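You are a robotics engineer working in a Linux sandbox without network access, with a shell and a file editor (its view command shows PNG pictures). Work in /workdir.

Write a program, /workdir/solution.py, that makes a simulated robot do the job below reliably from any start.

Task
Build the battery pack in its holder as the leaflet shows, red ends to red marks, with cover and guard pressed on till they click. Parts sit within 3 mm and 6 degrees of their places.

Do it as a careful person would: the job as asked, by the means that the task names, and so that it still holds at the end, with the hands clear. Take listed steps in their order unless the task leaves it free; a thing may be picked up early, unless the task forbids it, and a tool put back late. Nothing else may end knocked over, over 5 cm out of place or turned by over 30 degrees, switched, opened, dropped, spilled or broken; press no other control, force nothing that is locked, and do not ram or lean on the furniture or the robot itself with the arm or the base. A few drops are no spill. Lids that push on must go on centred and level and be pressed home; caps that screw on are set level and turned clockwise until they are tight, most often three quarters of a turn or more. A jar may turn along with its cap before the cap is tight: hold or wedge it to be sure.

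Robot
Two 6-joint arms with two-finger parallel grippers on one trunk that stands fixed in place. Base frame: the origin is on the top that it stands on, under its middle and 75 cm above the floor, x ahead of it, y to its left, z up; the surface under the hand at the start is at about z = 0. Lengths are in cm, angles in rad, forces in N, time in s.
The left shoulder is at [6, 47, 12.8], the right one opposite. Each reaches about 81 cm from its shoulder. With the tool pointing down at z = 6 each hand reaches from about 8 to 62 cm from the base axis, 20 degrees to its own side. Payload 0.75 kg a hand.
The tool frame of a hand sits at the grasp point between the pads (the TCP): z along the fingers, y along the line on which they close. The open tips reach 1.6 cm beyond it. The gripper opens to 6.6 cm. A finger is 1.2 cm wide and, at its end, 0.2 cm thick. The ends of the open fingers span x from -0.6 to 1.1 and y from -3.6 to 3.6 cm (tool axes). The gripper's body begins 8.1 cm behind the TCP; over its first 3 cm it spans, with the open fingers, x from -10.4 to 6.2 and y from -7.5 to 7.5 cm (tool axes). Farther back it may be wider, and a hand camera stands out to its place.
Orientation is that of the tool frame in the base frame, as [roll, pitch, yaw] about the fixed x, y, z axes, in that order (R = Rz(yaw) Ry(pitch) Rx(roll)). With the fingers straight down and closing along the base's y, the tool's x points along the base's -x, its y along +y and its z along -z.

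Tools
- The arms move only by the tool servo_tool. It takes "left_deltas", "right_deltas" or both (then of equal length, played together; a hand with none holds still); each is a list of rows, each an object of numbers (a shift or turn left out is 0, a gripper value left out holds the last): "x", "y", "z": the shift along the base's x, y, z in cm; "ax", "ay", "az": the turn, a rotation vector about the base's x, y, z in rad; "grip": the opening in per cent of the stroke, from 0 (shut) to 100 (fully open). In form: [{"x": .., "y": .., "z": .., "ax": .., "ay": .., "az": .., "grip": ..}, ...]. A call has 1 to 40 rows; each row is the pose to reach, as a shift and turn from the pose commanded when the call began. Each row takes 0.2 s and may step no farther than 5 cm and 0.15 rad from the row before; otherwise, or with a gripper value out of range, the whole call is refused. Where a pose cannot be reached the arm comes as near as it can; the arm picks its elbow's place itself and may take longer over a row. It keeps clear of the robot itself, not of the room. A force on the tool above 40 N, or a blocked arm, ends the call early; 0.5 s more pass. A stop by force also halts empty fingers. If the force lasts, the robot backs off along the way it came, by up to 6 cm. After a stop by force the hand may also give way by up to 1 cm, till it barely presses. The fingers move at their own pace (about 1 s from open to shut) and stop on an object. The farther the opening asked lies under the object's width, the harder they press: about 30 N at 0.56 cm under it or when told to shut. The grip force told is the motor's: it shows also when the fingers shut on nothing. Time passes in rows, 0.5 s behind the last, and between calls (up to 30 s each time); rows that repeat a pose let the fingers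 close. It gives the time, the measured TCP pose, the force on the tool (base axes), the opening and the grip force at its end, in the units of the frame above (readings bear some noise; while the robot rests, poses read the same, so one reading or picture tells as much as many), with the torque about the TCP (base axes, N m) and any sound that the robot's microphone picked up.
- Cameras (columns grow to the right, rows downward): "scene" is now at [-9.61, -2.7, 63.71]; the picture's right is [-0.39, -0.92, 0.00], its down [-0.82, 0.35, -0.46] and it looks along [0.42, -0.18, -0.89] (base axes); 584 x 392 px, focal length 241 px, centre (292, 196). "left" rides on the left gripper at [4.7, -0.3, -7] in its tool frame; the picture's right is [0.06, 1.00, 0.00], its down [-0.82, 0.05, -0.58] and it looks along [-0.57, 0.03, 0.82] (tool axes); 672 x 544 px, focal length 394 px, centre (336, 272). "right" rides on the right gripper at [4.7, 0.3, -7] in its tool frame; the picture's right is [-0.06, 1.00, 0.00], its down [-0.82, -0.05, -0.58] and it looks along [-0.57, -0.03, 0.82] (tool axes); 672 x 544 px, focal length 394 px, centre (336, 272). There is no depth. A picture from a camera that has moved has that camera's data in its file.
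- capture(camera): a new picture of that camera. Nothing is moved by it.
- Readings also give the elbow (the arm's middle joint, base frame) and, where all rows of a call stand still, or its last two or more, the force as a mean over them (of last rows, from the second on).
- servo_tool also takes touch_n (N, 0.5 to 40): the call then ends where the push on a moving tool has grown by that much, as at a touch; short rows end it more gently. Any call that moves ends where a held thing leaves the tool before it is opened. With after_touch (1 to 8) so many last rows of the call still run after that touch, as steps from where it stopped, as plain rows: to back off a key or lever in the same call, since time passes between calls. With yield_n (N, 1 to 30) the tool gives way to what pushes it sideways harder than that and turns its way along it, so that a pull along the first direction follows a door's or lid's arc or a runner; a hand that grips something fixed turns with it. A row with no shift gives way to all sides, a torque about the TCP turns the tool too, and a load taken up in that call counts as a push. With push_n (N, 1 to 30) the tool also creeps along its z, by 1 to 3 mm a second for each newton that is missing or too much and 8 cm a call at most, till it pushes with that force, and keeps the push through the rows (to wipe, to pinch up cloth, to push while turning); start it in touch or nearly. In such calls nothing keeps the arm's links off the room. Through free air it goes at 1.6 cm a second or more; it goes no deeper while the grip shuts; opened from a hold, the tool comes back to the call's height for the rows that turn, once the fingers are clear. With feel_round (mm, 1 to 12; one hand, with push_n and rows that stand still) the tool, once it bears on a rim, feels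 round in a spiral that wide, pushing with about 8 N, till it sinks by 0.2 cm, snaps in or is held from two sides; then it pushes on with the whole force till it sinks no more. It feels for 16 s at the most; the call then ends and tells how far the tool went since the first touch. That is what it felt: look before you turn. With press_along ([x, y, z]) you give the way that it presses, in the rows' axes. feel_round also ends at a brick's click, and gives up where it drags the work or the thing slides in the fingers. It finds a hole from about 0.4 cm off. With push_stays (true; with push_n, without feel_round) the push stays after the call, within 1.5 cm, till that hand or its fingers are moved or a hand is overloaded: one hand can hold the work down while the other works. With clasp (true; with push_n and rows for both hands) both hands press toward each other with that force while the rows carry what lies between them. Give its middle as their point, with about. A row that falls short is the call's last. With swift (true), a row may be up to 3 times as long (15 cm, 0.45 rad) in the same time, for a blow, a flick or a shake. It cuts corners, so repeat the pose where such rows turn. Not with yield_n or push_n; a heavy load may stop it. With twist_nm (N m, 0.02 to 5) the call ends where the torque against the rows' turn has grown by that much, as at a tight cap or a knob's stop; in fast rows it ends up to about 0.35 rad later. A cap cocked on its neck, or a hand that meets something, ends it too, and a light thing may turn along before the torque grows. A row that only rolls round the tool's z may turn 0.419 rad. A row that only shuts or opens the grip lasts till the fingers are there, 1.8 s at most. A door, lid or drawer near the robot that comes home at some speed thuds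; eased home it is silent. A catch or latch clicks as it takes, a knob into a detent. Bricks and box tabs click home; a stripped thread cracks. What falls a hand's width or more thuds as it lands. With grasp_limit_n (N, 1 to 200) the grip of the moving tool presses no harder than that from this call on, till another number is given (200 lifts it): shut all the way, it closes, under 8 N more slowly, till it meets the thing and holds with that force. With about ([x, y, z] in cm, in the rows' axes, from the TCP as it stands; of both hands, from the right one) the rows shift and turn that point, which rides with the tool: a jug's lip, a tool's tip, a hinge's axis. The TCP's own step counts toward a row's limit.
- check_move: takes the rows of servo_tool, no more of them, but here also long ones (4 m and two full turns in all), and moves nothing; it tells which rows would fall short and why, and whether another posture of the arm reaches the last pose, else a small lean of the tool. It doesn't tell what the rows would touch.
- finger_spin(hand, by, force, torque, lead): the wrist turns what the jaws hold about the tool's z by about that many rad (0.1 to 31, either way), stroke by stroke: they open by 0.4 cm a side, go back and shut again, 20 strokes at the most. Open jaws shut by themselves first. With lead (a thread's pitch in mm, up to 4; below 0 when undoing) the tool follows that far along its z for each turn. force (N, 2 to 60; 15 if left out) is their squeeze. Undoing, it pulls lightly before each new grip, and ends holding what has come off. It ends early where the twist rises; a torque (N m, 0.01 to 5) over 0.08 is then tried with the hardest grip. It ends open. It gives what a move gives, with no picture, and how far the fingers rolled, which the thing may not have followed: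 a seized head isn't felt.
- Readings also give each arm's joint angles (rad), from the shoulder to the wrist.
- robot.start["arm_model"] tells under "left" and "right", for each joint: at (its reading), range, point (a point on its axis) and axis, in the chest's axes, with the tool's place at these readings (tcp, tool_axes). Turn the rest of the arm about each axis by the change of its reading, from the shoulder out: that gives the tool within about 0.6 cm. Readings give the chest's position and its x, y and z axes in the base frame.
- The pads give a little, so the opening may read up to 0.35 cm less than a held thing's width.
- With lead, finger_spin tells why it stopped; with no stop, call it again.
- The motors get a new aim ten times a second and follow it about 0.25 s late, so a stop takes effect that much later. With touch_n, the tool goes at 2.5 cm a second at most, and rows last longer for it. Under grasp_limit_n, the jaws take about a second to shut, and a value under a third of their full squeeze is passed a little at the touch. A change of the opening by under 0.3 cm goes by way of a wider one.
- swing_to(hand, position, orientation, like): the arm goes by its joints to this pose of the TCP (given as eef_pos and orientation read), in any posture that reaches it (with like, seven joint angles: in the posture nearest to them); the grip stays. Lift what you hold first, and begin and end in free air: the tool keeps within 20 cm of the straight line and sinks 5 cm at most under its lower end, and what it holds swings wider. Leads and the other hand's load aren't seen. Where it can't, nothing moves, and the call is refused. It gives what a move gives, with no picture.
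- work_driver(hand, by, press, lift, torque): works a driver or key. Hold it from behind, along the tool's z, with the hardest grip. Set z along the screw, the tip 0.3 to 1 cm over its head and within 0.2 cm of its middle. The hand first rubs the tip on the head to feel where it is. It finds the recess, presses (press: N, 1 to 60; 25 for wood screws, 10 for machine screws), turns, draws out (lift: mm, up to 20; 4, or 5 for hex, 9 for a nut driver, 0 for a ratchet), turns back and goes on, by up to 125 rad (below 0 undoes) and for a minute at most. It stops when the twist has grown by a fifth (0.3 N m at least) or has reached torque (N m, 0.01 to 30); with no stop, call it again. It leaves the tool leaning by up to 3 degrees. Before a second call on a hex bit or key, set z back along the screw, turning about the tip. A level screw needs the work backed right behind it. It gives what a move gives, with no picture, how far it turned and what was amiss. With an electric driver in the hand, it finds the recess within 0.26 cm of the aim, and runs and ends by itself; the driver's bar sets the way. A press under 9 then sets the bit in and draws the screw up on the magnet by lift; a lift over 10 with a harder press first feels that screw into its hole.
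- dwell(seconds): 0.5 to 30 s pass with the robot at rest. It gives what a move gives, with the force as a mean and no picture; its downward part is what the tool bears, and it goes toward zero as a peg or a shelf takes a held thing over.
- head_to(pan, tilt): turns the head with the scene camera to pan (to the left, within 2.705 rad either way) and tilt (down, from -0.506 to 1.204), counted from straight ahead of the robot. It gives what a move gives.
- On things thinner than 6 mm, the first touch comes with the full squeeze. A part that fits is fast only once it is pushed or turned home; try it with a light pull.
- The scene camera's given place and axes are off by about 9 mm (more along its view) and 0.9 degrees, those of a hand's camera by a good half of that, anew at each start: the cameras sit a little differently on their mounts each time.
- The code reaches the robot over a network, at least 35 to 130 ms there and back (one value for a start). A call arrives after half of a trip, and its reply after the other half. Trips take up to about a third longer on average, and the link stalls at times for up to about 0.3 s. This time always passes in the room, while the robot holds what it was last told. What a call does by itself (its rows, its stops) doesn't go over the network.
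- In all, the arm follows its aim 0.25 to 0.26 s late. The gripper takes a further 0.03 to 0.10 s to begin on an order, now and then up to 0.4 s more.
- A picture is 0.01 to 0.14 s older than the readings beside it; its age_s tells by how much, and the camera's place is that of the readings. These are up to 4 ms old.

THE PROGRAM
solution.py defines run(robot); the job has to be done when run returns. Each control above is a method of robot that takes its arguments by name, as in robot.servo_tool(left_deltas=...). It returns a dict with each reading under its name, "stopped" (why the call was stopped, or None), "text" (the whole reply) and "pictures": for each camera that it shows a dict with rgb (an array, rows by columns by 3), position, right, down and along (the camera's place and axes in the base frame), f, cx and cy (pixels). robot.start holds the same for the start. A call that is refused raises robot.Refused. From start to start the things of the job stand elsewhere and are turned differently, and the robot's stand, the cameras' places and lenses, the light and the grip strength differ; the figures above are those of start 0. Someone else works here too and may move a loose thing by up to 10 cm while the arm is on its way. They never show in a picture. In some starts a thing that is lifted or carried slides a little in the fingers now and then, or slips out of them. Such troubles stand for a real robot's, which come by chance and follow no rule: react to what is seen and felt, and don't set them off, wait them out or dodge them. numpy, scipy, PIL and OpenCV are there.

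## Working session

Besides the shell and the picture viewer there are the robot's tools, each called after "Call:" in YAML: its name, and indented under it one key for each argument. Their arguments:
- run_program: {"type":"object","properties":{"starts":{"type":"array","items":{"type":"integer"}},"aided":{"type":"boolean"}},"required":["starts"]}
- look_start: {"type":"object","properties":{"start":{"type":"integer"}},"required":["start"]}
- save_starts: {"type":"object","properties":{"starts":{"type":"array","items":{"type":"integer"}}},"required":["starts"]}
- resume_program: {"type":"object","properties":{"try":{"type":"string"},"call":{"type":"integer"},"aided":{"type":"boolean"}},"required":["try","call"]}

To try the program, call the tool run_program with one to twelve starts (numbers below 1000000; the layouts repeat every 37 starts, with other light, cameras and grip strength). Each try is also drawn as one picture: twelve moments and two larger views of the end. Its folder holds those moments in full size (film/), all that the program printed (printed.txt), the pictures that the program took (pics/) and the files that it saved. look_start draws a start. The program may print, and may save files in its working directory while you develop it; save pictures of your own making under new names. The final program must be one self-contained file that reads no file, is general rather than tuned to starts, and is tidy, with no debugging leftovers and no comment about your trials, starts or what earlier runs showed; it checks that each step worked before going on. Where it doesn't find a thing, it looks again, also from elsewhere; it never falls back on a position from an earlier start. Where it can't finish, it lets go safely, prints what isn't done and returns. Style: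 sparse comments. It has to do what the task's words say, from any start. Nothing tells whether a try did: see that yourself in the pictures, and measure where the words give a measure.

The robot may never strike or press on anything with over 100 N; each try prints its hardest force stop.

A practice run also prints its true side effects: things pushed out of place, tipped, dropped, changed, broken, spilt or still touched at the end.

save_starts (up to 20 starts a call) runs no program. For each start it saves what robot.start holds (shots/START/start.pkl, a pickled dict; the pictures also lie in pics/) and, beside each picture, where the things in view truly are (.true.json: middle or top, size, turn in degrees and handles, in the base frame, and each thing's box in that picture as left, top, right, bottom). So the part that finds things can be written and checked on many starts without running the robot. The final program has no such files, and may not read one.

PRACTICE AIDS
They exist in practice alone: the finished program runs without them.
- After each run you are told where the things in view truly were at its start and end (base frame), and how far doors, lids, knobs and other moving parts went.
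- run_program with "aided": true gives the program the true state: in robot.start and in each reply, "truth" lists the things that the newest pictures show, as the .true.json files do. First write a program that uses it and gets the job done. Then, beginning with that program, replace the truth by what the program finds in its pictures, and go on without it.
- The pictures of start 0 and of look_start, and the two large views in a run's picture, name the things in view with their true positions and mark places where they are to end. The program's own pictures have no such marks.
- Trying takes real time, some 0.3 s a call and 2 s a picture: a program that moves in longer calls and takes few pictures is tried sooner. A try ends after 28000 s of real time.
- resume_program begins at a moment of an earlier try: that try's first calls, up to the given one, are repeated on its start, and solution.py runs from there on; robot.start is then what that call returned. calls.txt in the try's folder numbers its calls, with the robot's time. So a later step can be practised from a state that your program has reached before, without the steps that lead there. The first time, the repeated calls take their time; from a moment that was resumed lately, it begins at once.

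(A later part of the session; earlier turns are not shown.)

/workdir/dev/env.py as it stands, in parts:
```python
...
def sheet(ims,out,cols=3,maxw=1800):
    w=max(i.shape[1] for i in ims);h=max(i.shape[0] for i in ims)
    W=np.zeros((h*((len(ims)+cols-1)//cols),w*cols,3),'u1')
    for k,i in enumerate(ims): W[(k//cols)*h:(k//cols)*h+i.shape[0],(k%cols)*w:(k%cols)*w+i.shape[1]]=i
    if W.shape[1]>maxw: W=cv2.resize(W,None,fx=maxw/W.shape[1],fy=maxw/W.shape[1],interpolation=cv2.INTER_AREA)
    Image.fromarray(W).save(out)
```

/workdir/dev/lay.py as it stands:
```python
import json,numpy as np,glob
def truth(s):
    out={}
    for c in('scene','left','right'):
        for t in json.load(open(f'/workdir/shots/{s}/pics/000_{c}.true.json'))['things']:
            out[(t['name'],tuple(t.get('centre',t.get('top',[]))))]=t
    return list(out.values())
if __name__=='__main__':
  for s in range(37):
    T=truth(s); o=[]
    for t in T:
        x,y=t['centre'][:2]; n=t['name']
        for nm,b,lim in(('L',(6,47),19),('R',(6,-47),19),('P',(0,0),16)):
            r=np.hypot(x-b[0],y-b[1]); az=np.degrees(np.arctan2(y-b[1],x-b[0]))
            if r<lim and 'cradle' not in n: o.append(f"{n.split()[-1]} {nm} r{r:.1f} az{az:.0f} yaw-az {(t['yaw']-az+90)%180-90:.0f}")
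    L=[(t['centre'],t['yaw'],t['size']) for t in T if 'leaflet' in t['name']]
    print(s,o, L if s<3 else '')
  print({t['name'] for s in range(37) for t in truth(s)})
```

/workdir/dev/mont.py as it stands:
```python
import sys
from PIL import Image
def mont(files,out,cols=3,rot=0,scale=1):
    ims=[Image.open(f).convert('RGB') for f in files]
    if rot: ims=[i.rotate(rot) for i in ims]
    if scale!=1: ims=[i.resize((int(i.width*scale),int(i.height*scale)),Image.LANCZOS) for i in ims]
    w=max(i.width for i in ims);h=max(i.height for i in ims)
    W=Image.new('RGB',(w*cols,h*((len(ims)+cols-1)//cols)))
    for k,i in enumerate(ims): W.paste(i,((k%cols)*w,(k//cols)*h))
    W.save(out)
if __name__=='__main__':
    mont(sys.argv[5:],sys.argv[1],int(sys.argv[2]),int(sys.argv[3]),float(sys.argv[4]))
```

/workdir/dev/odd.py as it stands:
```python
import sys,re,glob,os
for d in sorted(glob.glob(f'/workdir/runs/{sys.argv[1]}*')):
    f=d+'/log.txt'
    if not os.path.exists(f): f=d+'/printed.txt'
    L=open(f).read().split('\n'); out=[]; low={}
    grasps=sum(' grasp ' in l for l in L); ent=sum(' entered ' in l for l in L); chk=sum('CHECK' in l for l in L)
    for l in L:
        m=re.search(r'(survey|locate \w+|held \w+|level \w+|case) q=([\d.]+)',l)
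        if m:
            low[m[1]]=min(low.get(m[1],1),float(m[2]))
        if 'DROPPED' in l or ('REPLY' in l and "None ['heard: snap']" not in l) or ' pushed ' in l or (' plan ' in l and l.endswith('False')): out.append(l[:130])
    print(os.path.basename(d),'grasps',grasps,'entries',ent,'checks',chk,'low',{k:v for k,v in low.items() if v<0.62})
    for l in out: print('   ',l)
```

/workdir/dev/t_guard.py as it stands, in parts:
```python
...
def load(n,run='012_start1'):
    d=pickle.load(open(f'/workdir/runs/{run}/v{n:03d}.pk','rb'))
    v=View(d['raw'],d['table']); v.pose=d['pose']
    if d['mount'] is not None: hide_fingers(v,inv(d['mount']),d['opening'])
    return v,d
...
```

Call:
run_program:
  starts: [92,93,94,95,96,97,98,99,100,101,102,103]

```text
start 92: the program ran to its end; ended at 596 s after 469 calls; force stops 0; side effects: none; picture: runs/025_start92/film.png
truly, at the start (base frame, cm): battery cell middle [21.2, 32.2, 1.7], turned -76.0 degrees; battery cell middle [22.3, 27.8, 1.7], turned -76.0 degrees; battery cell middle [23.4, 23.3, 1.7], turned -76.0 degrees; battery cell middle [24.5, 18.8, 1.7], turned -76.0 degrees; battery cell middle [25.5, 14.3, 1.7], turned -76.0 degrees; cell clamp middle [34.1, 15.5, 0.5], turned 93.0 degrees; circuit board middle [13.1, -21.7, 1.0], turned -167.0 degrees; pack cover middle [34.4, -32.7, 2.8], turned -77.0 degrees; terminal guard middle [16.8, -37.0, 0.8], turned -58.0 degrees; lower pack case middle [27.0, -4.0, 3.3], turned -90.0 degrees; cell cradle middle [23.4, 23.4, 0.6], turned -76.0 degrees; battery pack leaflet middle [56.2, 19.0, 13.3], turned -89.0 degrees; stereo camera leaflet middle [59.1, -28.0, 13.3], turned 90.0 degrees
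truly, at the end (base frame, cm): battery cell middle [26.9, -4.1, 2.9], turned 90.0 degrees; battery cell middle [26.9, -1.8, 2.9], turned -90.0 degrees; battery cell middle [27.0, -6.3, 2.9], turned 90.0 degrees; battery cell middle [26.9, 0.5, 2.9], turned 90.0 degrees; battery cell middle [27.1, -8.4, 2.9], turned -90.0 degrees; cell clamp middle [27.0, -4.1, 4.3], turned -90.0 degrees; circuit board middle [27.0, -4.0, 5.8], turned -90.0 degrees; pack cover middle [27.0, -4.0, 4.8], turned -90.0 degrees; terminal guard middle [27.0, -4.0, 7.1], turned -90.0 degrees; cell cradle middle [23.2, 23.6, 0.6], turned -76.0 degrees; stereo camera leaflet middle [59.1, -28.0, 13.3], turned 90.0 degrees; battery pack leaflet middle [56.2, 19.0, 13.3], turned -89.0 degrees

start 93: the program ran to its end; ended at 602 s after 459 calls; force stops 0; side effects: none; picture: runs/025_start93/film.png
truly, at the start (base frame, cm): battery cell middle [14.8, 34.4, 1.7], turned -120.0 degrees; battery cell middle [12.6, 30.4, 1.7], turned -120.0 degrees; battery cell middle [10.3, 26.4, 1.7], turned -120.0 degrees; battery cell middle [8.0, 22.4, 1.7], turned -120.0 degrees; battery cell middle [5.8, 18.4, 1.7], turned -120.0 degrees; cell clamp middle [24.3, 25.4, 0.5], turned -67.0 degrees; circuit board middle [12.1, -18.3, 1.0], turned -4.0 degrees; pack cover middle [30.3, -18.2, 2.8], turned -168.0 degrees; terminal guard middle [17.3, -32.3, 0.8], turned 98.0 degrees; lower pack case middle [22.0, 1.0, 3.3], turned -90.0 degrees; battery pack leaflet middle [46.3, 22.3, 13.3], turned -89.0 degrees; stereo camera leaflet middle [54.1, -23.0, 13.3], turned 90.0 degrees; cell cradle middle [10.3, 26.5, 0.6], turned -120.0 degrees
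truly, at the end (base frame, cm): battery cell middle [22.1, 1.0, 2.9], turned 90.0 degrees; battery cell middle [22.1, 3.3, 2.9], turned -90.0 degrees; battery cell middle [21.9, -1.3, 2.9], turned 90.0 degrees; battery cell middle [22.0, 5.4, 2.9], turned 90.0 degrees; battery cell middle [21.9, -3.5, 2.9], turned -90.0 degrees; cell clamp middle [21.9, 1.0, 4.3], turned -90.0 degrees; circuit board middle [22.0, 1.0, 5.8], turned -90.0 degrees; pack cover middle [22.0, 1.0, 4.8], turned 90.0 degrees; terminal guard middle [22.0, 1.0, 7.1], turned -90.0 degrees; cell cradle middle [10.3, 26.4, 0.6], turned -120.0 degrees; battery pack leaflet middle [46.3, 22.3, 13.3], turned -89.0 degrees; stereo camera leaflet middle [54.1, -23.0, 13.3], turned 90.0 degrees

start 94: the program ran to its end; ended at 580 s after 469 calls; force stops 0; side effects: none; picture: runs/025_start94/film.png
truly, at the start (base frame, cm): battery cell middle [20.2, 34.0, 1.7], turned -123.0 degrees; battery cell middle [17.7, 30.2, 1.7], turned -123.0 degrees; battery cell middle [15.2, 26.3, 1.7], turned -123.0 degrees; battery cell middle [12.7, 22.4, 1.7], turned -123.0 degrees; battery cell middle [10.2, 18.6, 1.7], turned -123.0 degrees; cell clamp middle [29.4, 24.2, 0.5], turned -80.0 degrees; circuit board middle [32.4, -38.5, 1.0], turned -71.0 degrees; pack cover middle [32.4, -16.6, 2.8], turned -122.0 degrees; terminal guard middle [21.6, -33.9, 0.8], turned -45.0 degrees; battery pack leaflet middle [51.4, 24.3, 13.3], turned -104.0 degrees; lower pack case middle [22.0, 1.0, 3.3], turned -90.0 degrees; stereo camera leaflet middle [54.1, -23.0, 13.3], turned 90.0 degrees; cell cradle middle [15.2, 26.4, 0.6], turned -123.0 degrees; camera cover middle [72.5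, -3.5, 2.2], turned 90.0 degrees
truly, at the end (base frame, cm): battery cell middle [21.9, 0.9, 2.9], turned 90.0 degrees; battery cell middle [21.9, 3.1, 2.9], turned -90.0 degrees; battery cell middle [21.9, -1.3, 2.9], turned 90.0 degrees; battery cell middle [21.9, 5.4, 2.9], turned 90.0 degrees; battery cell middle [21.9, -3.5, 2.9], turned -90.0 degrees; cell clamp middle [21.9, 0.9, 4.3], turned -90.0 degrees; circuit board middle [22.0, 0.9, 5.8], turned -90.0 degrees; pack cover middle [22.0, 0.9, 4.8], turned -90.0 degrees; terminal guard middle [22.0, 0.9, 7.1], turned -90.0 degrees; cell cradle middle [15.2, 26.4, 0.6], turned -123.0 degrees; battery pack leaflet middle [51.4, 24.3, 13.3], turned -104.0 degrees; stereo camera leaflet middle [54.1, -23.0, 13.3], turned 90.0 degrees

start 95: the program ran to its end; ended at 603 s after 451 calls; force stops 0; side effects: none; picture: runs/025_start95/film.png
truly, at the start (base frame, cm): battery cell middle [25.6, 32.6, 1.7], turned -57.0 degrees; battery cell middle [28.1, 28.7, 1.7], turned -57.0 degrees; battery cell middle [30.6, 24.9, 1.7], turned -57.0 degrees; battery cell middle [33.1, 21.0, 1.7], turned -57.0 degrees; battery cell middle [35.6, 17.2, 1.7], turned -57.0 degrees; cell clamp middle [38.0, -6.5, 0.5], turned -101.0 degrees; circuit board middle [21.2, -18.9, 1.0], turned 180.0 degrees; pack cover middle [34.0, -34.5, 2.8], turned -62.0 degrees; terminal guard middle [18.4, -35.1, 0.8], turned 136.0 degrees; lower pack case middle [27.0, -4.0, 3.3], turned -90.0 degrees; cell cradle middle [30.6, 24.9, 0.6], turned -57.0 degrees; battery pack leaflet middle [58.3, 22.6, 13.3], turned -103.0 degrees; stereo camera leaflet middle [59.1, -28.0, 13.3], turned 90.0 degrees
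truly, at the end (base frame, cm): battery cell middle [26.9, -3.9, 2.9], turned 90.0 degrees; battery cell middle [27.0, -1.7, 2.9], turned -90.0 degrees; battery cell middle [27.0, -6.2, 2.9], turned 90.0 degrees; battery cell middle [27.1, 0.4, 2.9], turned 90.0 degrees; battery cell middle [27.1, -8.4, 2.9], turned -90.0 degrees; cell clamp middle [27.0, -4.0, 4.3], turned 90.0 degrees; circuit board middle [27.1, -4.0, 5.8], turned -90.0 degrees; pack cover middle [27.0, -4.0, 4.8], turned -90.0 degrees; terminal guard middle [27.0, -4.0, 7.1], turned -90.0 degrees; cell cradle middle [30.5, 25.0, 0.6], turned -57.0 degrees; stereo camera leaflet middle [59.1, -28.0, 13.3], turned 90.0 degrees; battery pack leaflet middle [58.3, 22.6, 13.3], turned -103.0 degrees

start 96: the program ran to its end; ended at 596 s after 467 calls; force stops 0; side effects: none; picture: runs/025_start96/film.png
truly, at the start (base frame, cm): battery cell middle [11.8, 27.6, 1.7], turned -72.0 degrees; battery cell middle [13.2, 23.2, 1.7], turned -72.0 degrees; battery cell middle [14.6, 18.8, 1.7], turned -72.0 degrees; battery cell middle [16.0, 14.5, 1.7], turned -72.0 degrees; battery cell middle [17.4, 10.1, 1.7], turned -72.0 degrees; cell clamp middle [37.8, 30.3, 0.5], turned 133.0 degrees; circuit board middle [10.3, -8.0, 1.0], turned -104.0 degrees; pack cover middle [27.2, -34.1, 2.8], turned 31.0 degrees; terminal guard middle [5.5, -24.1, 0.8], turned 14.0 degrees; lower pack case middle [27.0, -4.0, 3.3], turned -90.0 degrees; cell cradle middle [14.6, 18.9, 0.6], turned -72.0 degrees; battery pack leaflet middle [58.6, 21.7, 13.3], turned -91.0 degrees; stereo camera leaflet middle [59.1, -28.0, 13.3], turned 90.0 degrees
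truly, at the end (base frame, cm): battery cell middle [27.0, -4.0, 2.9], turned 90.0 degrees; battery cell middle [26.9, -1.8, 2.9], turned -90.0 degrees; battery cell middle [26.9, -6.3, 2.9], turned 90.0 degrees; battery cell middle [26.9, 0.5, 2.9], turned 90.0 degrees; battery cell middle [27.0, -8.5, 2.9], turned -90.0 degrees; cell clamp middle [27.0, -4.1, 4.3], turned 90.0 degrees; pack cover middle [27.0, -4.0, 4.8], turned -90.0 degrees; terminal guard middle [27.0, -4.0, 7.1], turned -90.0 degrees; cell cradle middle [14.6, 18.9, 0.6], turned -72.0 degrees; stereo camera leaflet middle [59.1, -28.0, 13.3], turned 90.0 degrees; battery pack leaflet middle [58.6, 21.7, 13.3], turned -91.0 degrees

start 97: the program ran to its end; ended at 592 s after 464 calls; force stops 0; side effects: none; picture: runs/025_start97/film.png
truly, at the start (base frame, cm): battery cell middle [9.2, 31.4, 1.7], turned -75.0 degrees; battery cell middle [10.4, 26.9, 1.7], turned -75.0 degrees; battery cell middle [11.6, 22.5, 1.7], turned -75.0 degrees; battery cell middle [12.7, 18.0, 1.7], turned -75.0 degrees; battery cell middle [13.9, 13.6, 1.7], turned -75.0 degrees; cell clamp middle [31.3, 27.1, 0.5], turned -144.0 degrees; circuit board middle [8.6, -31.9, 1.0], turned 110.0 degrees; pack cover middle [34.9, -48.1, 2.8], turned -23.0 degrees; terminal guard middle [39.7, -19.0, 0.8], turned -101.0 degrees; battery pack leaflet middle [55.2, 19.6, 13.3], turned -87.0 degrees; lower pack case middle [27.0, -4.0, 3.3], turned -90.0 degrees; cell cradle middle [11.6, 22.6, 0.6], turned -75.0 degrees; stereo camera leaflet middle [59.1, -28.0, 13.3], turned 90.0 degrees
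truly, at the end (base frame, cm): battery cell middle [26.9, -3.9, 2.9], turned 90.0 degrees; battery cell middle [26.9, -1.7, 2.9], turned -90.0 degrees; battery cell middle [26.9, -6.2, 2.9], turned 90.0 degrees; battery cell middle [27.0, 0.5, 2.9], turned 90.0 degrees; battery cell middle [27.0, -8.4, 2.9], turned -90.0 degrees; cell clamp middle [27.0, -4.0, 4.3], turned -90.0 degrees; pack cover middle [27.0, -4.0, 4.8], turned -90.0 degrees; terminal guard middle [27.0, -4.0, 7.1], turned 90.0 degrees; cell cradle middle [11.5, 22.8, 0.6], turned -75.0 degrees; stereo camera leaflet middle [59.1, -28.0, 13.3], turned 90.0 degrees; battery pack leaflet middle [55.2, 19.6, 13.3], turned -87.0 degrees; lower pack case middle [27.0, -4.0, 3.3], turned -90.0 degrees

start 98: the program ran to its end; ended at 621 s after 462 calls; force stops 0; side effects: none; picture: runs/025_start98/film.png
truly, at the start (base frame, cm): battery cell middle [26.0, 40.2, 1.7], turned -115.0 degrees; battery cell middle [24.0, 36.1, 1.7], turned -115.0 degrees; battery cell middle [22.0, 31.9, 1.7], turned -115.0 degrees; battery cell middle [20.1, 27.7, 1.7], turned -115.0 degrees; battery cell middle [18.1, 23.6, 1.7], turned -115.0 degrees; cell clamp middle [36.4, 33.1, 0.5], turned -94.0 degrees; circuit board middle [10.9, -21.4, 1.0], turned -12.0 degrees; pack cover middle [32.1, -29.5, 2.8], turned -102.0 degrees; terminal guard middle [38.9, -0.7, 0.8], turned 117.0 degrees; cell cradle middle [22.1, 32.0, 0.6], turned -115.0 degrees; battery pack leaflet middle [53.1, 29.6, 13.3], turned -89.0 degrees; stereo camera leaflet middle [59.1, -18.0, 13.3], turned 90.0 degrees
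truly, at the end (base frame, cm): pack cover middle [27.0, 6.0, 4.8], turned 90.0 degrees; terminal guard middle [27.0, 6.0, 7.1], turned 90.0 degrees; cell cradle middle [22.0, 31.9, 0.6], turned -115.0 degrees; battery pack leaflet middle [53.1, 29.6, 13.3], turned -89.0 degrees; lower pack case middle [27.0, 6.0, 3.3], turned -90.0 degrees

start 99: the program ran to its end; ended at 635 s after 475 calls; force stops 0; side effects: none; picture: runs/025_start99/film.png
truly, at the start (base frame, cm): battery cell middle [14.1, 34.8, 1.7], turned -66.0 degrees; battery cell middle [16.0, 30.6, 1.7], turned -66.0 degrees; battery cell middle [17.9, 26.4, 1.7], turned -66.0 degrees; battery cell middle [19.8, 22.3, 1.7], turned -66.0 degrees; battery cell middle [21.7, 18.1, 1.7], turned -66.0 degrees; cell clamp middle [23.7, 44.8, 0.5], turned 30.0 degrees; circuit board middle [23.3, -15.9, 1.0], turned 17.0 degrees; pack cover middle [9.1, -18.7, 2.8], turned -80.0 degrees; terminal guard middle [30.6, -34.7, 0.8], turned 13.0 degrees; lower pack case middle [22.0, 1.0, 3.3], turned -90.0 degrees; battery pack leaflet middle [53.0, 23.7, 13.3], turned -86.0 degrees; cell cradle middle [17.8, 26.5, 0.6], turned -66.0 degrees; stereo camera leaflet middle [54.1, -23.0, 13.3], turned 90.0 degrees
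truly, at the end (base frame, cm): battery cell middle [22.0, 1.0, 2.9], turned 90.0 degrees; battery cell middle [22.0, 3.3, 2.9], turned -90.0 degrees; battery cell middle [22.1, -1.2, 2.9], turned 90.0 degrees; battery cell middle [22.1, 5.5, 2.9], turned 90.0 degrees; battery cell middle [22.1, -3.4, 2.9], turned -90.0 degrees; cell clamp middle [22.0, 1.1, 4.3], turned -90.0 degrees; circuit board middle [22.1, 1.1, 5.8], turned -90.0 degrees; pack cover middle [22.0, 1.1, 4.8], turned -90.0 degrees; terminal guard middle [22.0, 1.1, 7.1], turned -90.0 degrees; cell cradle middle [17.7, 26.8, 0.6], turned -66.0 degrees; battery pack leaflet middle [53.0, 23.7, 13.3], turned -86.0 degrees; stereo camera leaflet middle [54.1, -23.0, 13.3], turned 90.0 degrees

start 100: the program ran to its end; ended at 555 s after 458 calls; force stops 0; side effects: none; picture: runs/025_start100/film.png
truly, at the start (base frame, cm): battery cell middle [24.2, 39.4, 1.7], turned -67.0 degrees; battery cell middle [25.9, 35.1, 1.7], turned -67.0 degrees; battery cell middle [27.7, 30.9, 1.7], turned -67.0 degrees; battery cell middle [29.5, 26.6, 1.7], turned -67.0 degrees; battery cell middle [31.2, 22.4, 1.7], turned -67.0 degrees; cell clamp middle [9.2, 31.0, 0.5], turned 143.0 degrees; circuit board middle [5.8, -20.3, 1.0], turned -130.0 degrees; pack cover middle [32.7, -18.4, 2.8], turned 154.0 degrees; terminal guard middle [26.7, -28.9, 0.8], turned -171.0 degrees; cell cradle middle [27.7, 30.9, 0.6], turned -67.0 degrees; battery pack leaflet middle [52.1, 34.1, 13.3], turned -81.0 degrees; stereo camera leaflet middle [54.1, -18.0, 13.3], turned 90.0 degrees; lower pack case middle [22.0, 6.0, 3.3], turned -90.0 degrees
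truly, at the end (base frame, cm): battery cell middle [22.1, 6.0, 2.9], turned 90.0 degrees; battery cell middle [22.1, 8.1, 2.9], turned -90.0 degrees; battery cell middle [22.1, 3.8, 2.9], turned 90.0 degrees; battery cell middle [22.0, 10.4, 2.9], turned 90.0 degrees; battery cell middle [22.1, 1.5, 2.9], turned -90.0 degrees; cell clamp middle [22.0, 6.0, 4.3], turned 90.0 degrees; circuit board middle [22.0, 5.9, 5.8], turned -90.0 degrees; pack cover middle [22.0, 6.0, 4.8], turned 90.0 degrees; terminal guard middle [22.0, 6.0, 7.1], turned 90.0 degrees; cell cradle middle [27.7, 30.9, 0.6], turned -67.0 degrees; battery pack leaflet middle [52.1, 34.1, 13.3], turned -81.0 degrees; stereo camera leaflet middle [54.1, -18.0, 13.3], turned 90.0 degrees; lower pack case middle [22.0, 6.0, 3.3], turned -90.0 degrees

start 101: the program ran to its end; ended at 600 s after 487 calls; force stops 0; side effects: none; picture: runs/025_start101/film.png
truly, at the start (base frame, cm): battery cell middle [13.7, 36.2, 1.7], turned -86.0 degrees; battery cell middle [14.0, 31.6, 1.7], turned -86.0 degrees; battery cell middle [14.3, 27.0, 1.7], turned -86.0 degrees; battery cell middle [14.6, 22.4, 1.7], turned -86.0 degrees; battery cell middle [14.8, 17.8, 1.7], turned -86.0 degrees; cell clamp middle [27.1, 26.6, 0.5], turned 76.0 degrees; circuit board middle [14.0, -33.7, 1.0], turned -157.0 degrees; pack cover middle [32.8, -26.2, 2.8], turned -16.0 degrees; terminal guard middle [33.3, -37.1, 0.8], turned 98.0 degrees; lower pack case middle [27.0, 1.0, 3.3], turned -90.0 degrees; cell cradle middle [14.3, 27.1, 0.6], turned -86.0 degrees; battery pack leaflet middle [58.5, 28.3, 13.3], turned -94.0 degrees; stereo camera leaflet middle [59.1, -23.0, 13.3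], turned 90.0 degrees
truly, at the end (base frame, cm): battery cell middle [27.1, 1.1, 2.9], turned 90.0 degrees; battery cell middle [27.0, 3.3, 2.9], turned -90.0 degrees; battery cell middle [27.0, -1.2, 2.9], turned 90.0 degrees; battery cell middle [27.0, 5.4, 2.9], turned 90.0 degrees; battery cell middle [27.1, -3.4, 2.9], turned -90.0 degrees; cell clamp middle [27.1, 1.1, 4.3], turned -90.0 degrees; circuit board middle [27.1, 1.1, 5.8], turned -90.0 degrees; pack cover middle [27.0, 1.0, 4.8], turned -90.0 degrees; terminal guard middle [27.0, 1.0, 7.1], turned -90.0 degrees; cell cradle middle [14.2, 27.5, 0.6], turned -86.0 degrees; battery pack leaflet middle [58.5, 28.3, 13.3], turned -94.0 degrees; stereo camera leaflet middle [59.1, -23.0, 13.3], turned 90.0 degrees

start 102: the program ran to its end; ended at 623 s after 476 calls; force stops 0; side effects: none; picture: runs/025_start102/film.png
truly, at the start (base frame, cm): battery cell middle [7.0, 25.4, 1.7], turned -67.0 degrees; battery cell middle [8.8, 21.2, 1.7], turned -67.0 degrees; battery cell middle [10.6, 17.0, 1.7], turned -67.0 degrees; battery cell middle [12.5, 12.7, 1.7], turned -67.0 degrees; battery cell middle [14.3, 8.5, 1.7], turned -67.0 degrees; cell clamp middle [22.3, 24.7, 0.5], turned 77.0 degrees; circuit board middle [17.9, -14.0, 1.0], turned -5.0 degrees; pack cover middle [25.2, -33.3, 2.8], turned 91.0 degrees; terminal guard middle [40.3, -21.2, 0.8], turned 117.0 degrees; lower pack case middle [27.0, 1.0, 3.3], turned -90.0 degrees; battery pack leaflet middle [56.7, 27.1, 13.3], turned -77.0 degrees; cell cradle middle [10.6, 17.0, 0.6], turned -67.0 degrees; stereo camera leaflet middle [59.1, -23.0, 13.3], turned 90.0 degrees
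truly, at the end (base frame, cm): battery cell middle [26.9, 1.0, 2.9], turned 90.0 degrees; battery cell middle [26.9, 3.2, 2.9], turned -90.0 degrees; battery cell middle [27.0, -1.3, 2.9], turned 90.0 degrees; battery cell middle [26.9, 5.3, 2.9], turned 90.0 degrees; battery cell middle [27.0, -3.5, 2.9], turned -90.0 degrees; cell clamp middle [27.0, 0.9, 4.3], turned -90.0 degrees; circuit board middle [27.0, 0.9, 5.8], turned -90.0 degrees; pack cover middle [27.0, 1.0, 4.8], turned 90.0 degrees; terminal guard middle [27.0, 1.0, 7.1], turned 90.0 degrees; cell cradle middle [10.6, 17.1, 0.6], turned -67.0 degrees; battery pack leaflet middle [56.7, 27.1, 13.3], turned -77.0 degrees; stereo camera leaflet middle [59.1, -23.0, 13.3], turned 90.0 degrees

start 103: the program ran to its end; ended at 598 s after 474 calls; force stops 0; side effects: none; picture: runs/025_start103/film.png
truly, at the start (base frame, cm): battery cell middle [20.6, 41.4, 1.7], turned -98.0 degrees; battery cell middle [20.0, 36.8, 1.7], turned -98.0 degrees; battery cell middle [19.3, 32.3, 1.7], turned -98.0 degrees; battery cell middle [18.6, 27.7, 1.7], turned -98.0 degrees; battery cell middle [18.0, 23.2, 1.7], turned -98.0 degrees; cell clamp middle [33.9, 22.7, 0.5], turned -179.0 degrees; circuit board middle [8.7, -25.9, 1.0], turned 87.0 degrees; pack cover middle [35.5, -27.6, 2.8], turned -34.0 degrees; terminal guard middle [18.3, -7.3, 0.8], turned -147.0 degrees; battery pack leaflet middle [56.8, 35.3, 13.3], turned -84.0 degrees; cell cradle middle [19.3, 32.3, 0.6], turned -98.0 degrees; stereo camera leaflet middle [59.1, -18.0, 13.3], turned 90.0 degrees
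truly, at the end (base frame, cm): pack cover middle [27.0, 6.0, 4.8], turned 90.0 degrees; terminal guard middle [27.0, 6.0, 7.1], turned 90.0 degrees; cell cradle middle [19.2, 32.5, 0.6], turned -98.0 degrees; battery pack leaflet middle [56.8, 35.3, 13.3], turned -84.0 degrees; lower pack case middle [27.0, 6.0, 3.3], turned -90.0 degrees
```

```bash
cd /workdir; python3 dev/odd.py 025; cat runs/025_*/printed.txt | head; grep -c DONE runs/025_*/log.txt
```

```text
025_start100 grasps 9 entries 4 checks 0 low {'survey': 0.17, 'case': 0.0, 'level cell': 0.61}
025_start101 grasps 9 entries 4 checks 7 low {'held cell': 0.41}
025_start102 grasps 9 entries 4 checks 0 low {'survey': 0.12, 'held cell': 0.61, 'case': 0.0}
025_start103 grasps 9 entries 4 checks 0 low {'survey': 0.06, 'held cell': 0.55, 'case': 0.0, 'locate cover': 0.0}
025_start92 grasps 9 entries 4 checks 0 low {'held cell': 0.5, 'case': 0.0}
025_start93 grasps 9 entries 4 checks 0 low {'held cell': 0.54, 'case': 0.6}
025_start94 grasps 9 entries 4 checks 0 low {'survey': 0.03, 'case': 0.0}
025_start95 grasps 9 entries 4 checks 0 low {'held cell': 0.56, 'case': 0.5}
025_start96 grasps 9 entries 4 checks 0 low {'case': 0.0}
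025_start97 grasps 9 entries 4 checks 0 low {}
025_start98 grasps 9 entries 4 checks 0 low {'case': 0.0}
025_start99 grasps 9 entries 4 checks 5 low {'case': 0.0, 'held board': 0.6}
runs/025_start100/log.txt:9
runs/025_start101/log.txt:9
runs/025_start102/log.txt:9
runs/025_start103/log.txt:9
runs/025_start92/log.txt:9
runs/025_start93/log.txt:9
runs/025_start94/log.txt:9
runs/025_start95/log.txt:9
runs/025_start96/log.txt:9
runs/025_start97/log.txt:9
runs/025_start98/log.txt:9
runs/025_start99/log.txt:9
```

View /workdir/runs/025_start98/film.png

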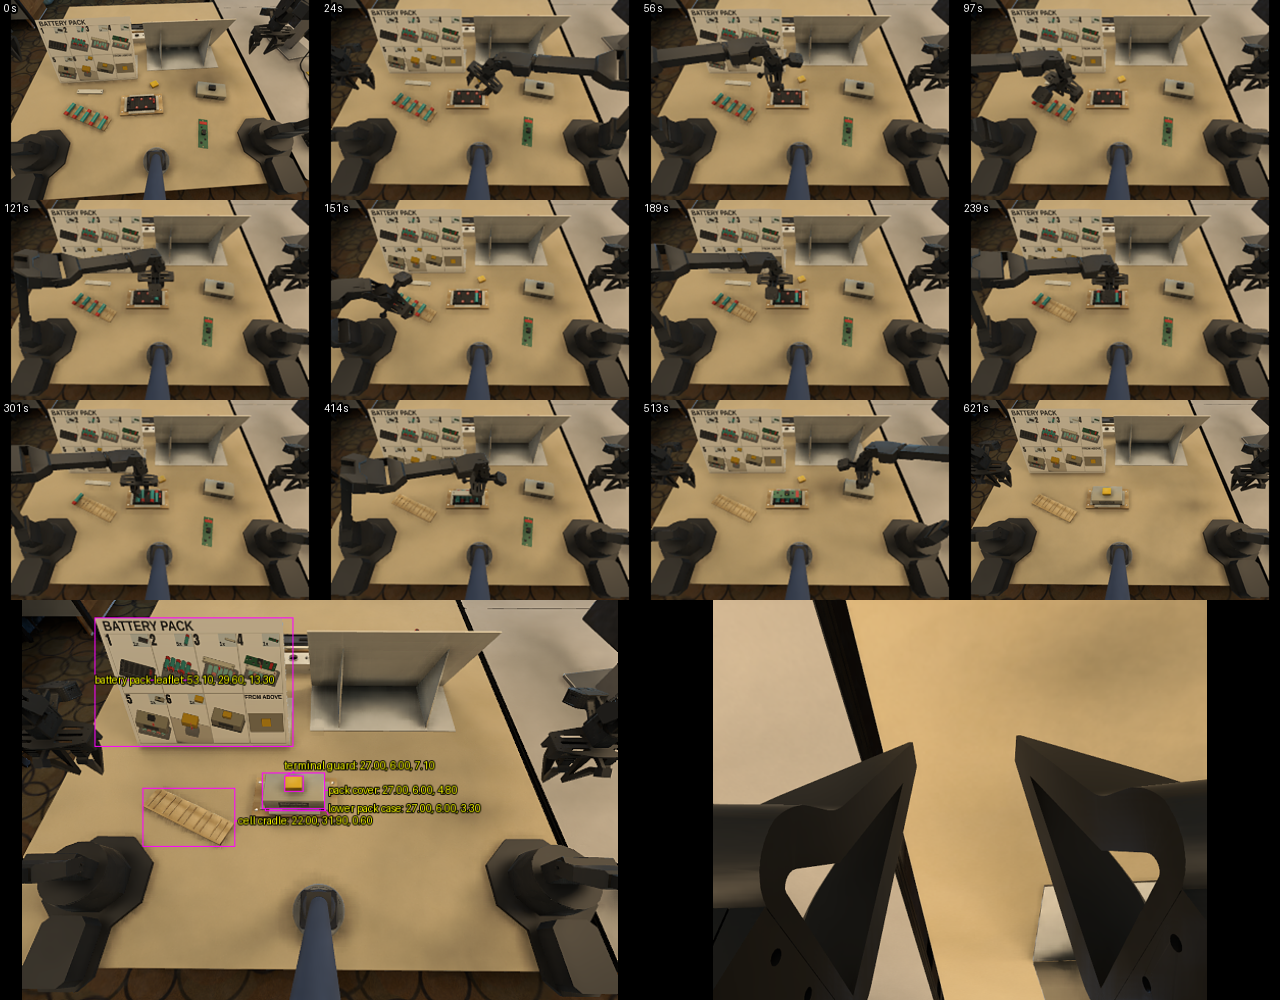

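```bash
cd /workdir; cat dev/cells.py; python3 dev/cells.py 025 cell; grep -h "locate cover" runs/025_start103/log.txt; grep -c "case q=0.00" runs/025_*/log.txt
```

```text
import sys,glob,re
sys.path.insert(0,'/workdir/dev')
from PIL import Image
from mont import mont
fs=[]
for d in sorted(glob.glob(f'/workdir/runs/{sys.argv[1]}*')):
    g=sorted(glob.glob(d+f'/f*_level_{sys.argv[2]}.jpg'))
    if g: fs.append(g[-1])
mont(fs,'/workdir/tmp/m.png',4,0,0.5)
 460.1 locate cover q=0.99 n=298 f052_083 at [ 34.68 -28.03  -0.12] d [-1.23  0.46 -0.12 -0.23 -0.09 -3.91]
 463.3 locate cover q=0.00 n=0 f053_084 at [ 34.68 -28.03  -0.12] d [ 0. -0.  0. -0. -0. -0.]
 466.0 locate cover q=0.83 n=246 f054_085 at [ 28.57 -20.09  -0.07] d [ 3.18  9.49  0.08  0.15 -0.04 -1.17]
 469.3 locate cover q=0.98 n=173 f055_086 at [ 28.6  -20.09  -0.09] d [ 0.02 -0.02 -0.02 -0.1   0.    0.12]
runs/025_start100/log.txt:2
runs/025_start101/log.txt:0
runs/025_start102/log.txt:2
runs/025_start103/log.txt:2
runs/025_start92/log.txt:2
runs/025_start93/log.txt:0
runs/025_start94/log.txt:2
runs/025_start95/log.txt:0
runs/025_start96/log.txt:2
runs/025_start97/log.txt:0
runs/025_start98/log.txt:2
runs/025_start99/log.txt:2
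```

View /workdir/tmp/m.png

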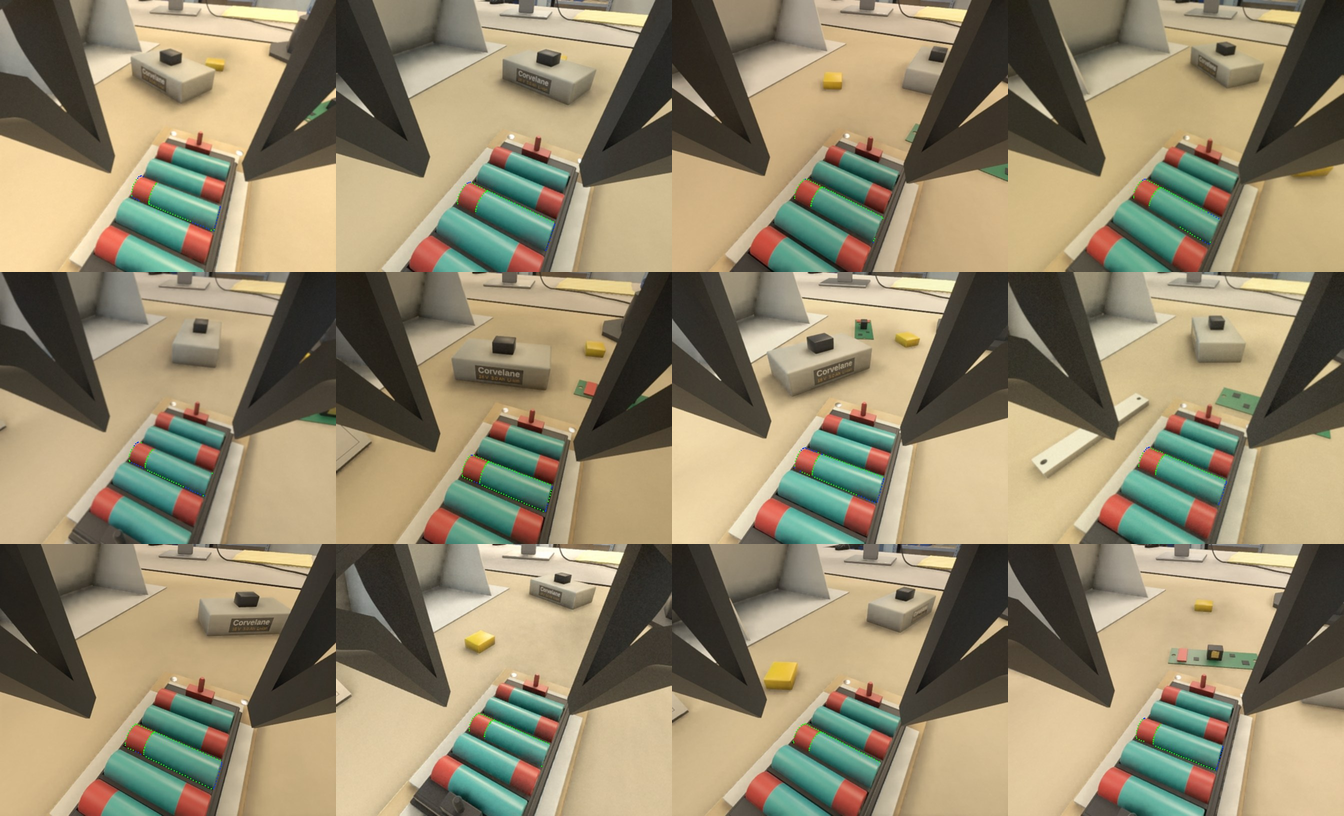

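```bash
cd /workdir; grep -B1 -A1 "case q=0.00" runs/025_start98/log.txt | cut -c1-170;  grep -B1 -A1 "case q=0.00" runs/025_start92/log.txt | cut -c1-170; grep -h entered runs/025_*/log.txt | grep -E "guard|cover" | cut -c1-120
```

```text
 528.1 held cover q=0.84 n=107 f054_085 at [26.5   5.72 10.62] d [ 0.02  0.03  0.08 -0.03  0.01 -0.04]
 528.1 case q=0.00 n=0 f054_086 at [26.79  6.51 -0.  ] d [ 0.  0. -0.  0. -0.  0.]
 532.5   creep [-0.03 -0.11 -0.97 -0.48  0.08  0.12] F [1.3 2.3 2. ] w 2.57
--
 534.6 held cover q=0.85 n=108 f055_087 at [26.79  6.46  5.64] d [-0.   -0.   -0.01 -0.01  0.   -0.02]
 534.6 case q=0.00 n=0 f055_088 at [26.79  6.51 -0.  ] d [ 0.  0. -0.  0.  0.  0.]
 534.6   settle 0 [-0.02  0.03  0.16 -0.19 -0.   -0.31]
 512.8 held cover q=0.68 n=96 f054_085 at [26.27 -3.62 10.41] d [ 0.01  0.07 -0.26 -0.6  -0.01 -0.27]
 512.8 case q=0.00 n=0 f054_086 at [26.22 -3.71  0.  ] d [-0.  0.  0.  0. -0.  0.]
 517.6   creep [ 0.06  0.24 -0.95 -0.2  -0.44 -0.26] F [ 0.8  3.2 -0.1] w 2.52
--
 520.5 held cover q=0.67 n=95 f055_087 at [26.19 -3.71  5.74] d [-0.    0.   -0.   -0.01 -0.    0.02]
 520.5 case q=0.00 n=0 f055_088 at [26.22 -3.71  0.  ] d [ 0.  0.  0. -0.  0. -0.]
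 520.5   settle 0 [ 0.06 -0.02  0.06 -0.11  0.38 -0.21]
 494.8 entered cover [ 0.01  0.04 -0.03  0.44 -0.48 -0.25] [ 1.6  3.6 11. ]
 543.8 entered guard [-0.04  0.03 -0.21  0.84 -0.76 -0.27] [0.7 2.7 9.8]
 532.3 entered cover [ 0.07  0.06 -0.02 -0.02 -0.39  0.08] [ 3.1  2.8 14.2]
 585.9 entered guard [ 0.03  0.05 -0.15  0.64  0.58 -0.05] [ 1.   5.6 13. ]
 556.1 entered cover [ 0.01  0.01  0.   -0.15 -0.07  0.07] [0.2 4.4 6.2]
 611.6 entered guard [ 0.01  0.07 -0.19  0.3   0.4   0.26] [ 1.6  4.9 12.6]
 515.5 entered cover [ 0.01  0.07 -0.04  0.86  0.23 -0.18] [0.  0.5 9.1]
 587.8 entered guard [ 0.04 -0.06 -0.12 -0.12 -0.58 -0.16] [ 1.7 -1.   4.1]
 534.6 entered cover [ 0.02 -0.02  0.09 -0.08  0.37 -0.14] [-0.7  2.9  8.8]
 585.3 entered guard [ 0.01  0.05 -0.14  0.03 -0.43 -0.39] [ 2.2  3.3 12.7]
 537.0 entered cover [-0.01  0.06 -0.01 -0.35 -0.51 -0.03] [1.5 2.  6.4]
 590.2 entered guard [ 0.03 -0.02 -0.07  0.37  0.7  -0.15] [0.  1.5 8.5]
 524.1 entered cover [-0.06 -0.04  0.05 -0.56 -0.36 -0.02] [2.5 3.7 7.6]
 567.9 entered guard [ 0.04 -0.01 -0.13  0.54 -0.59 -0.19] [1.9 4.5 7.4]
 535.2 entered cover [ 0.03  0.06 -0.    0.56  0.11  0.14] [1.3 2.4 5. ]
 589.0 entered guard [ 0.04 -0.02 -0.15  0.22  0.5  -0.15] [0.8 2.5 9.7]
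 528.3 entered cover [-0.02  0.05  0.03  0.09 -0.65  0.16] [0.8 2.3 6.9]
 585.7 entered guard [-0.04 -0.02 -0.13  0.01 -0.61 -0.11] [1.7 2.8 2.1]
 525.6 entered cover [-0.03  0.12  0.02  0.35 -0.1  -0.11] [-0.2  0.2 10.4]
 581.2 entered guard [-0.02  0.02 -0.16  0.23 -0.02 -0.08] [1.3 1.1 7.2]
 549.2 entered cover [ 0.06  0.12  0.06  0.68  0.28 -0.22] [2.1 4.6 9.8]
 610.2 entered guard [-0.   -0.07 -0.18 -0.16 -0.92  0.31] [ 1.8 -3.   3.8]
 568.9 entered cover [ 0.08  0.09 -0.01  0.78  0.22  0.14] [0.7 2.7 9.2]
 622.6 entered guard [ 0.02 -0.01 -0.11  0.1   0.34 -0.03] [ 1.2  2.3 10.4]
```

```bash
cd /workdir; for r in 019 020 021 022 024 025; do grep -H DROPPED runs/${r}_*/log.txt | sed 's/runs\///; s/\/log.txt//' | cut -c1-110; done; echo; grep -c . /dev/null; ls -d runs/0{19,20,21,22,24,25}_* | wc -l; grep -B3 -A3 DROPPED runs/023_start84/log.txt | cut -c1-150 | head -40
```

```text
020_start55: 142.3 DROPPED cell [22.24 16.4  11.98] stopped in row 8 (left hand): the held thing left the tool
022_start63: 101.9 DROPPED cell [23.24 10.74 11.25] stopped in row 10 (left hand): the held thing left the too
022_start63: 187.5 DROPPED cell [30.18 27.26  5.21] None
022_start66: 190.8 DROPPED cell [17.65 32.63  7.47] stopped in row 3 (left hand): the held thing left the tool
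022_start68: 101.2 DROPPED cell [31.8  20.28  5.11] None
024_start81: 316.1 DROPPED cell [17.92 32.65  5.11] None
024_start81: 585.5 DROPPED cover [ 36.34 -18.29  15.87] stopped in row 10 (right hand): the held thing left th
024_start83: 316.5 DROPPED cell [19.67 23.72  6.87] stopped in row 9 (left hand): the held thing left the tool
024_start84: 162.6 DROPPED cell [-1.82 17.05  5.27] None
024_start84: 415.0 DROPPED clamp [16.03 34.01  3.91] None

0
60
 107.8   creep [-0.05 -0.09  0.03 -0.02 -0.39 -0.44] F [ 0.7 -1.1  1.6] w 2.8
 109.5 grasp cell left -0.02 width 1.7 [-0.04 -0.12  0.07 -0.14 -0.39 -0.37]
 112.3 INJECT cell 2 14 [ 0.15 12.31  8.45] case [16.72  1.22]
 116.4 DROPPED cell [ 2.7  12.64 12.05] None
 125.8 locate cell q=0.97 n=111 f012_015 at [ 0.26 12.4   1.43] d [ 0.26 -0.14  0.93  0.02 -0.   -0.5 ]
 125.8 plan cell left 1.09 pick [ 0.    2.27  1.3   2.14  2.14 -0.16] width 1.8 True
 132.2 locate cell q=0.94 n=120 f013_016 at [ 0.1  12.42  1.46] d [-0.02 -0.16  0.04  0.06 -0.    0.12]
--
 254.0   creep [-0.05  0.02  0.07  0.62  0.41 -0.1 ] F [ 1.2 -1.6  3.9] w 2.76
 255.7 grasp cell left -0.07 width 1.69 [-0.08 -0.04  0.14  0.5   0.53 -0.1 ]
 259.5 REPLY stopped in row 8 (left hand): the held thing left the tool; the commanded pose is now the measured one []
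 259.5 DROPPED cell [ 0.32 19.44 11.66] stopped in row 8 (left hand): the held thing left the tool; the commanded pose is now the measured one
 261.3 REPLY None ['heard: thud']
 268.6 locate cell q=0.01 n=1 f027_038 at [ 2.23 19.07  0.48] d [-0.23 -0.   -0.02  0.    0.   -1.13]
 275.6 locate cell q=0.89 n=59 f028_039 at [ 0.37 26.35  1.54] d [  -6.58   -4.02    1.04   -0.      0.01 -162.43]grep: runs/019_*/log.txt: No such file or directory
```

```bash
cd /workdir; cat dev/env.py dev/mont.py; for s in 78 82 86 65; do echo == $s; grep -A8 -E "INJECT (guard|cover)" runs/023_start$s/log.txt | grep -E "INJECT|locate|DROPP" | cut -c1-130 | tail -6; ls runs/023_start$s | grep -E '^v[0-9]+.pk' | tail -1; done
```

```text
import sys,glob,pickle,json,time
for f in sorted(glob.glob('/workdir/src/*.py')): exec(compile(open(f).read(),f,'exec'))
from PIL import Image
sys.path.insert(0,'/workdir/dev')
from lay import truth
np.set_printoptions(linewidth=200,suppress=True,precision=3)
NAMES={'cell':'battery cell','clamp':'cell clamp','board':'circuit board','cover':'pack cover','guard':'terminal guard','case':'lower pack case'}
def sheet(ims,out,cols=3,maxw=1800):
    w=max(i.shape[1] for i in ims);h=max(i.shape[0] for i in ims)
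    W=np.zeros((h*((len(ims)+cols-1)//cols),w*cols,3),'u1')
    for k,i in enumerate(ims): W[(k//cols)*h:(k//cols)*h+i.shape[0],(k%cols)*w:(k%cols)*w+i.shape[1]]=i
    if W.shape[1]>maxw: W=cv2.resize(W,None,fx=maxw/W.shape[1],fy=maxw/W.shape[1],interpolation=cv2.INTER_AREA)
    Image.fromarray(W).save(out)
import sys
from PIL import Image
def mont(files,out,cols=3,rot=0,scale=1):
    ims=[Image.open(f).convert('RGB') for f in files]
    if rot: ims=[i.rotate(rot) for i in ims]
    if scale!=1: ims=[i.resize((int(i.width*scale),int(i.height*scale)),Image.LANCZOS) for i in ims]
    w=max(i.width for i in ims);h=max(i.height for i in ims)
    W=Image.new('RGB',(w*cols,h*((len(ims)+cols-1)//cols)))
    for k,i in enumerate(ims): W.paste(i,((k%cols)*w,(k//cols)*h))
    W.save(out)
if __name__=='__main__':
    mont(sys.argv[5:],sys.argv[1],int(sys.argv[2]),int(sys.argv[3]),float(sys.argv[4]))
== 78
 699.9 locate guard q=0.04 n=5 f071_104 at [ 21.7  -13.32   5.6 ] d [ 5.09  2.23  5.1   0.    0.   26.04]
 699.9 locate guard q=0.00 n=0 f071_105 at [ 34.48 -17.42   0.  ] d [ -7.03  -3.56  -0.5    0.    -0.   -39.21]
 699.9 locate guard q=0.41 n=55 f071_106 at [ 29.07 -23.88   0.15] d [  -7.52    4.86   -0.35   -4.39   15.08 -124.53]
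 699.9 locate guard q=0.00 n=0 f071_107 at [ 26.93 -15.18   0.5 ] d [ 0.  0.  0. -0.  0. -0.]
 707.1 locate guard q=0.24 n=17 f072_108 at [28.36 -9.62  5.4 ] d [   2.77   -5.03    4.9     8.75  -20.38 -103.9 ]
 707.1 locate guard q=0.00 n=0 f072_109 at [ 23.41 -22.42   0.  ] d [-2.4   7.68 -0.5  -0.   -0.   -9.2 ]
v075.pk
== 82
 751.7 locate guard q=0.00 n=0 f074_110 at [ 18.06 -22.02   0.  ] d [ 3.3   7.25 -0.5  -0.    0.   40.24]
 751.7 locate guard q=0.00 n=0 f074_111 at [ 29.91 -32.73   0.  ] d [ 0.7  -8.52 -0.5  -0.    0.   25.24]
 751.7 locate guard q=0.00 n=0 f074_112 at [ 22.37 -28.71   0.5 ] d [-0.  0.  0.  0.  0. -0.]
 759.7 locate guard q=0.17 n=17 f075_113 at [ 18.16 -35.02   0.1 ] d [ -7.58   0.13  -0.4  -12.25  -0.45  -5.72]
 759.7 locate guard q=0.00 n=0 f075_114 at [ 22.97 -20.24  -0.  ] d [  7.46   4.08  -0.5   -0.     0.   -34.77]
 759.7 locate guard q=0.00 n=0 f075_115 at [ 22.37 -28.71   0.5 ] d [ 0.  0. -0. -0. -0.  0.]
v081.pk
== 86
 714.0 locate guard q=0.00 n=0 f071_106 at [19.34 -3.64  0.  ] d [   7.4     4.05   -3.5     0.      0.   -129.01]
 714.0 locate guard q=0.00 n=0 f071_107 at [35.43  3.15  0.  ] d [  -9.96    2.12   -3.5     0.      0.   -121.51]
 714.0 locate guard q=0.00 n=0 f071_108 at [25.28  2.35  3.5 ] d [ 0. -0.  0. -0. -0. -0.]
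 721.4 locate guard q=0.18 n=11 f072_109 at [30.52 -1.11  5.56] d [  -4.04    4.8     2.06   -0.      0.   -106.19]
 721.4 locate guard q=0.00 n=0 f072_110 at [33.68 -0.25  0.  ] d [ -7.32   4.88  -3.5   -0.     0.   163.52]
 721.4 locate guard q=0.00 n=0 f072_111 at [25.28  2.35  3.5 ] d [-0. -0.  0.  0.  0. -0.]
v193.pk
== 65
 549.9 locate cover q=0.08 n=20 f059_088 at [27.8  -7.11  3.73] d [ 0.22 -0.14  0.23  0.01  0.   -0.65]
 563.2 locate cover q=0.05 n=11 f060_089 at [27.51 -6.61  3.46] d [-0.07  0.36 -0.04 -0.   -0.   -0.06]
 574.8 locate cover q=0.16 n=15 f062_090 at [  5.01 -69.08   0.04] d [   4.03   13.62    0.04   -0.     -0.   -166.04]
 574.8 locate cover q=0.00 n=0 f062_091 at [ 12.43 -56.96   0.  ] d [-0.  0.  0. -0. -0.  0.]
 581.1 locate cover q=0.01 n=2 f063_092 at [ 12.48 -56.84   0.02] d [-0.01 -0.13  0.02  0.   -0.   -0.24]
 592.0 locate cover q=0.01 n=1 f064_093 at [ 13.71 -66.36   0.06] d [ -3.67   8.75   0.06   0.     0.   -77.12]
v078.pk
```

```bash
cd /workdir; cat > dev/raws.py <<'E'
import sys; sys.path.insert(0,'/workdir/dev')
from env import *
ims=[]
for a in sys.argv[3:]:
    run,ns=a.split(':')
    for n in ns.split(','):
        d=pickle.load(open(f'/workdir/runs/{run}/v{int(n):03d}.pk','rb'))
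        im=np.ascontiguousarray(np.asarray(d['raw']['rgb'])[::-1,::-1] if d['name'] else np.asarray(d['raw']['rgb']))
        cv2.putText(im,f'{run} {n}',(5,25),0,0.8,(255,0,0),2); ims.append(im)
sheet(ims,'/workdir/tmp/m.png',int(sys.argv[1]),int(sys.argv[2]))
E
python3 dev/raws.py 4 1600 023_start78:71,72,73,74 023_start82:74,75,76,77 023_start86:71,72 023_start65:71,72
```

```text
(no output)
```

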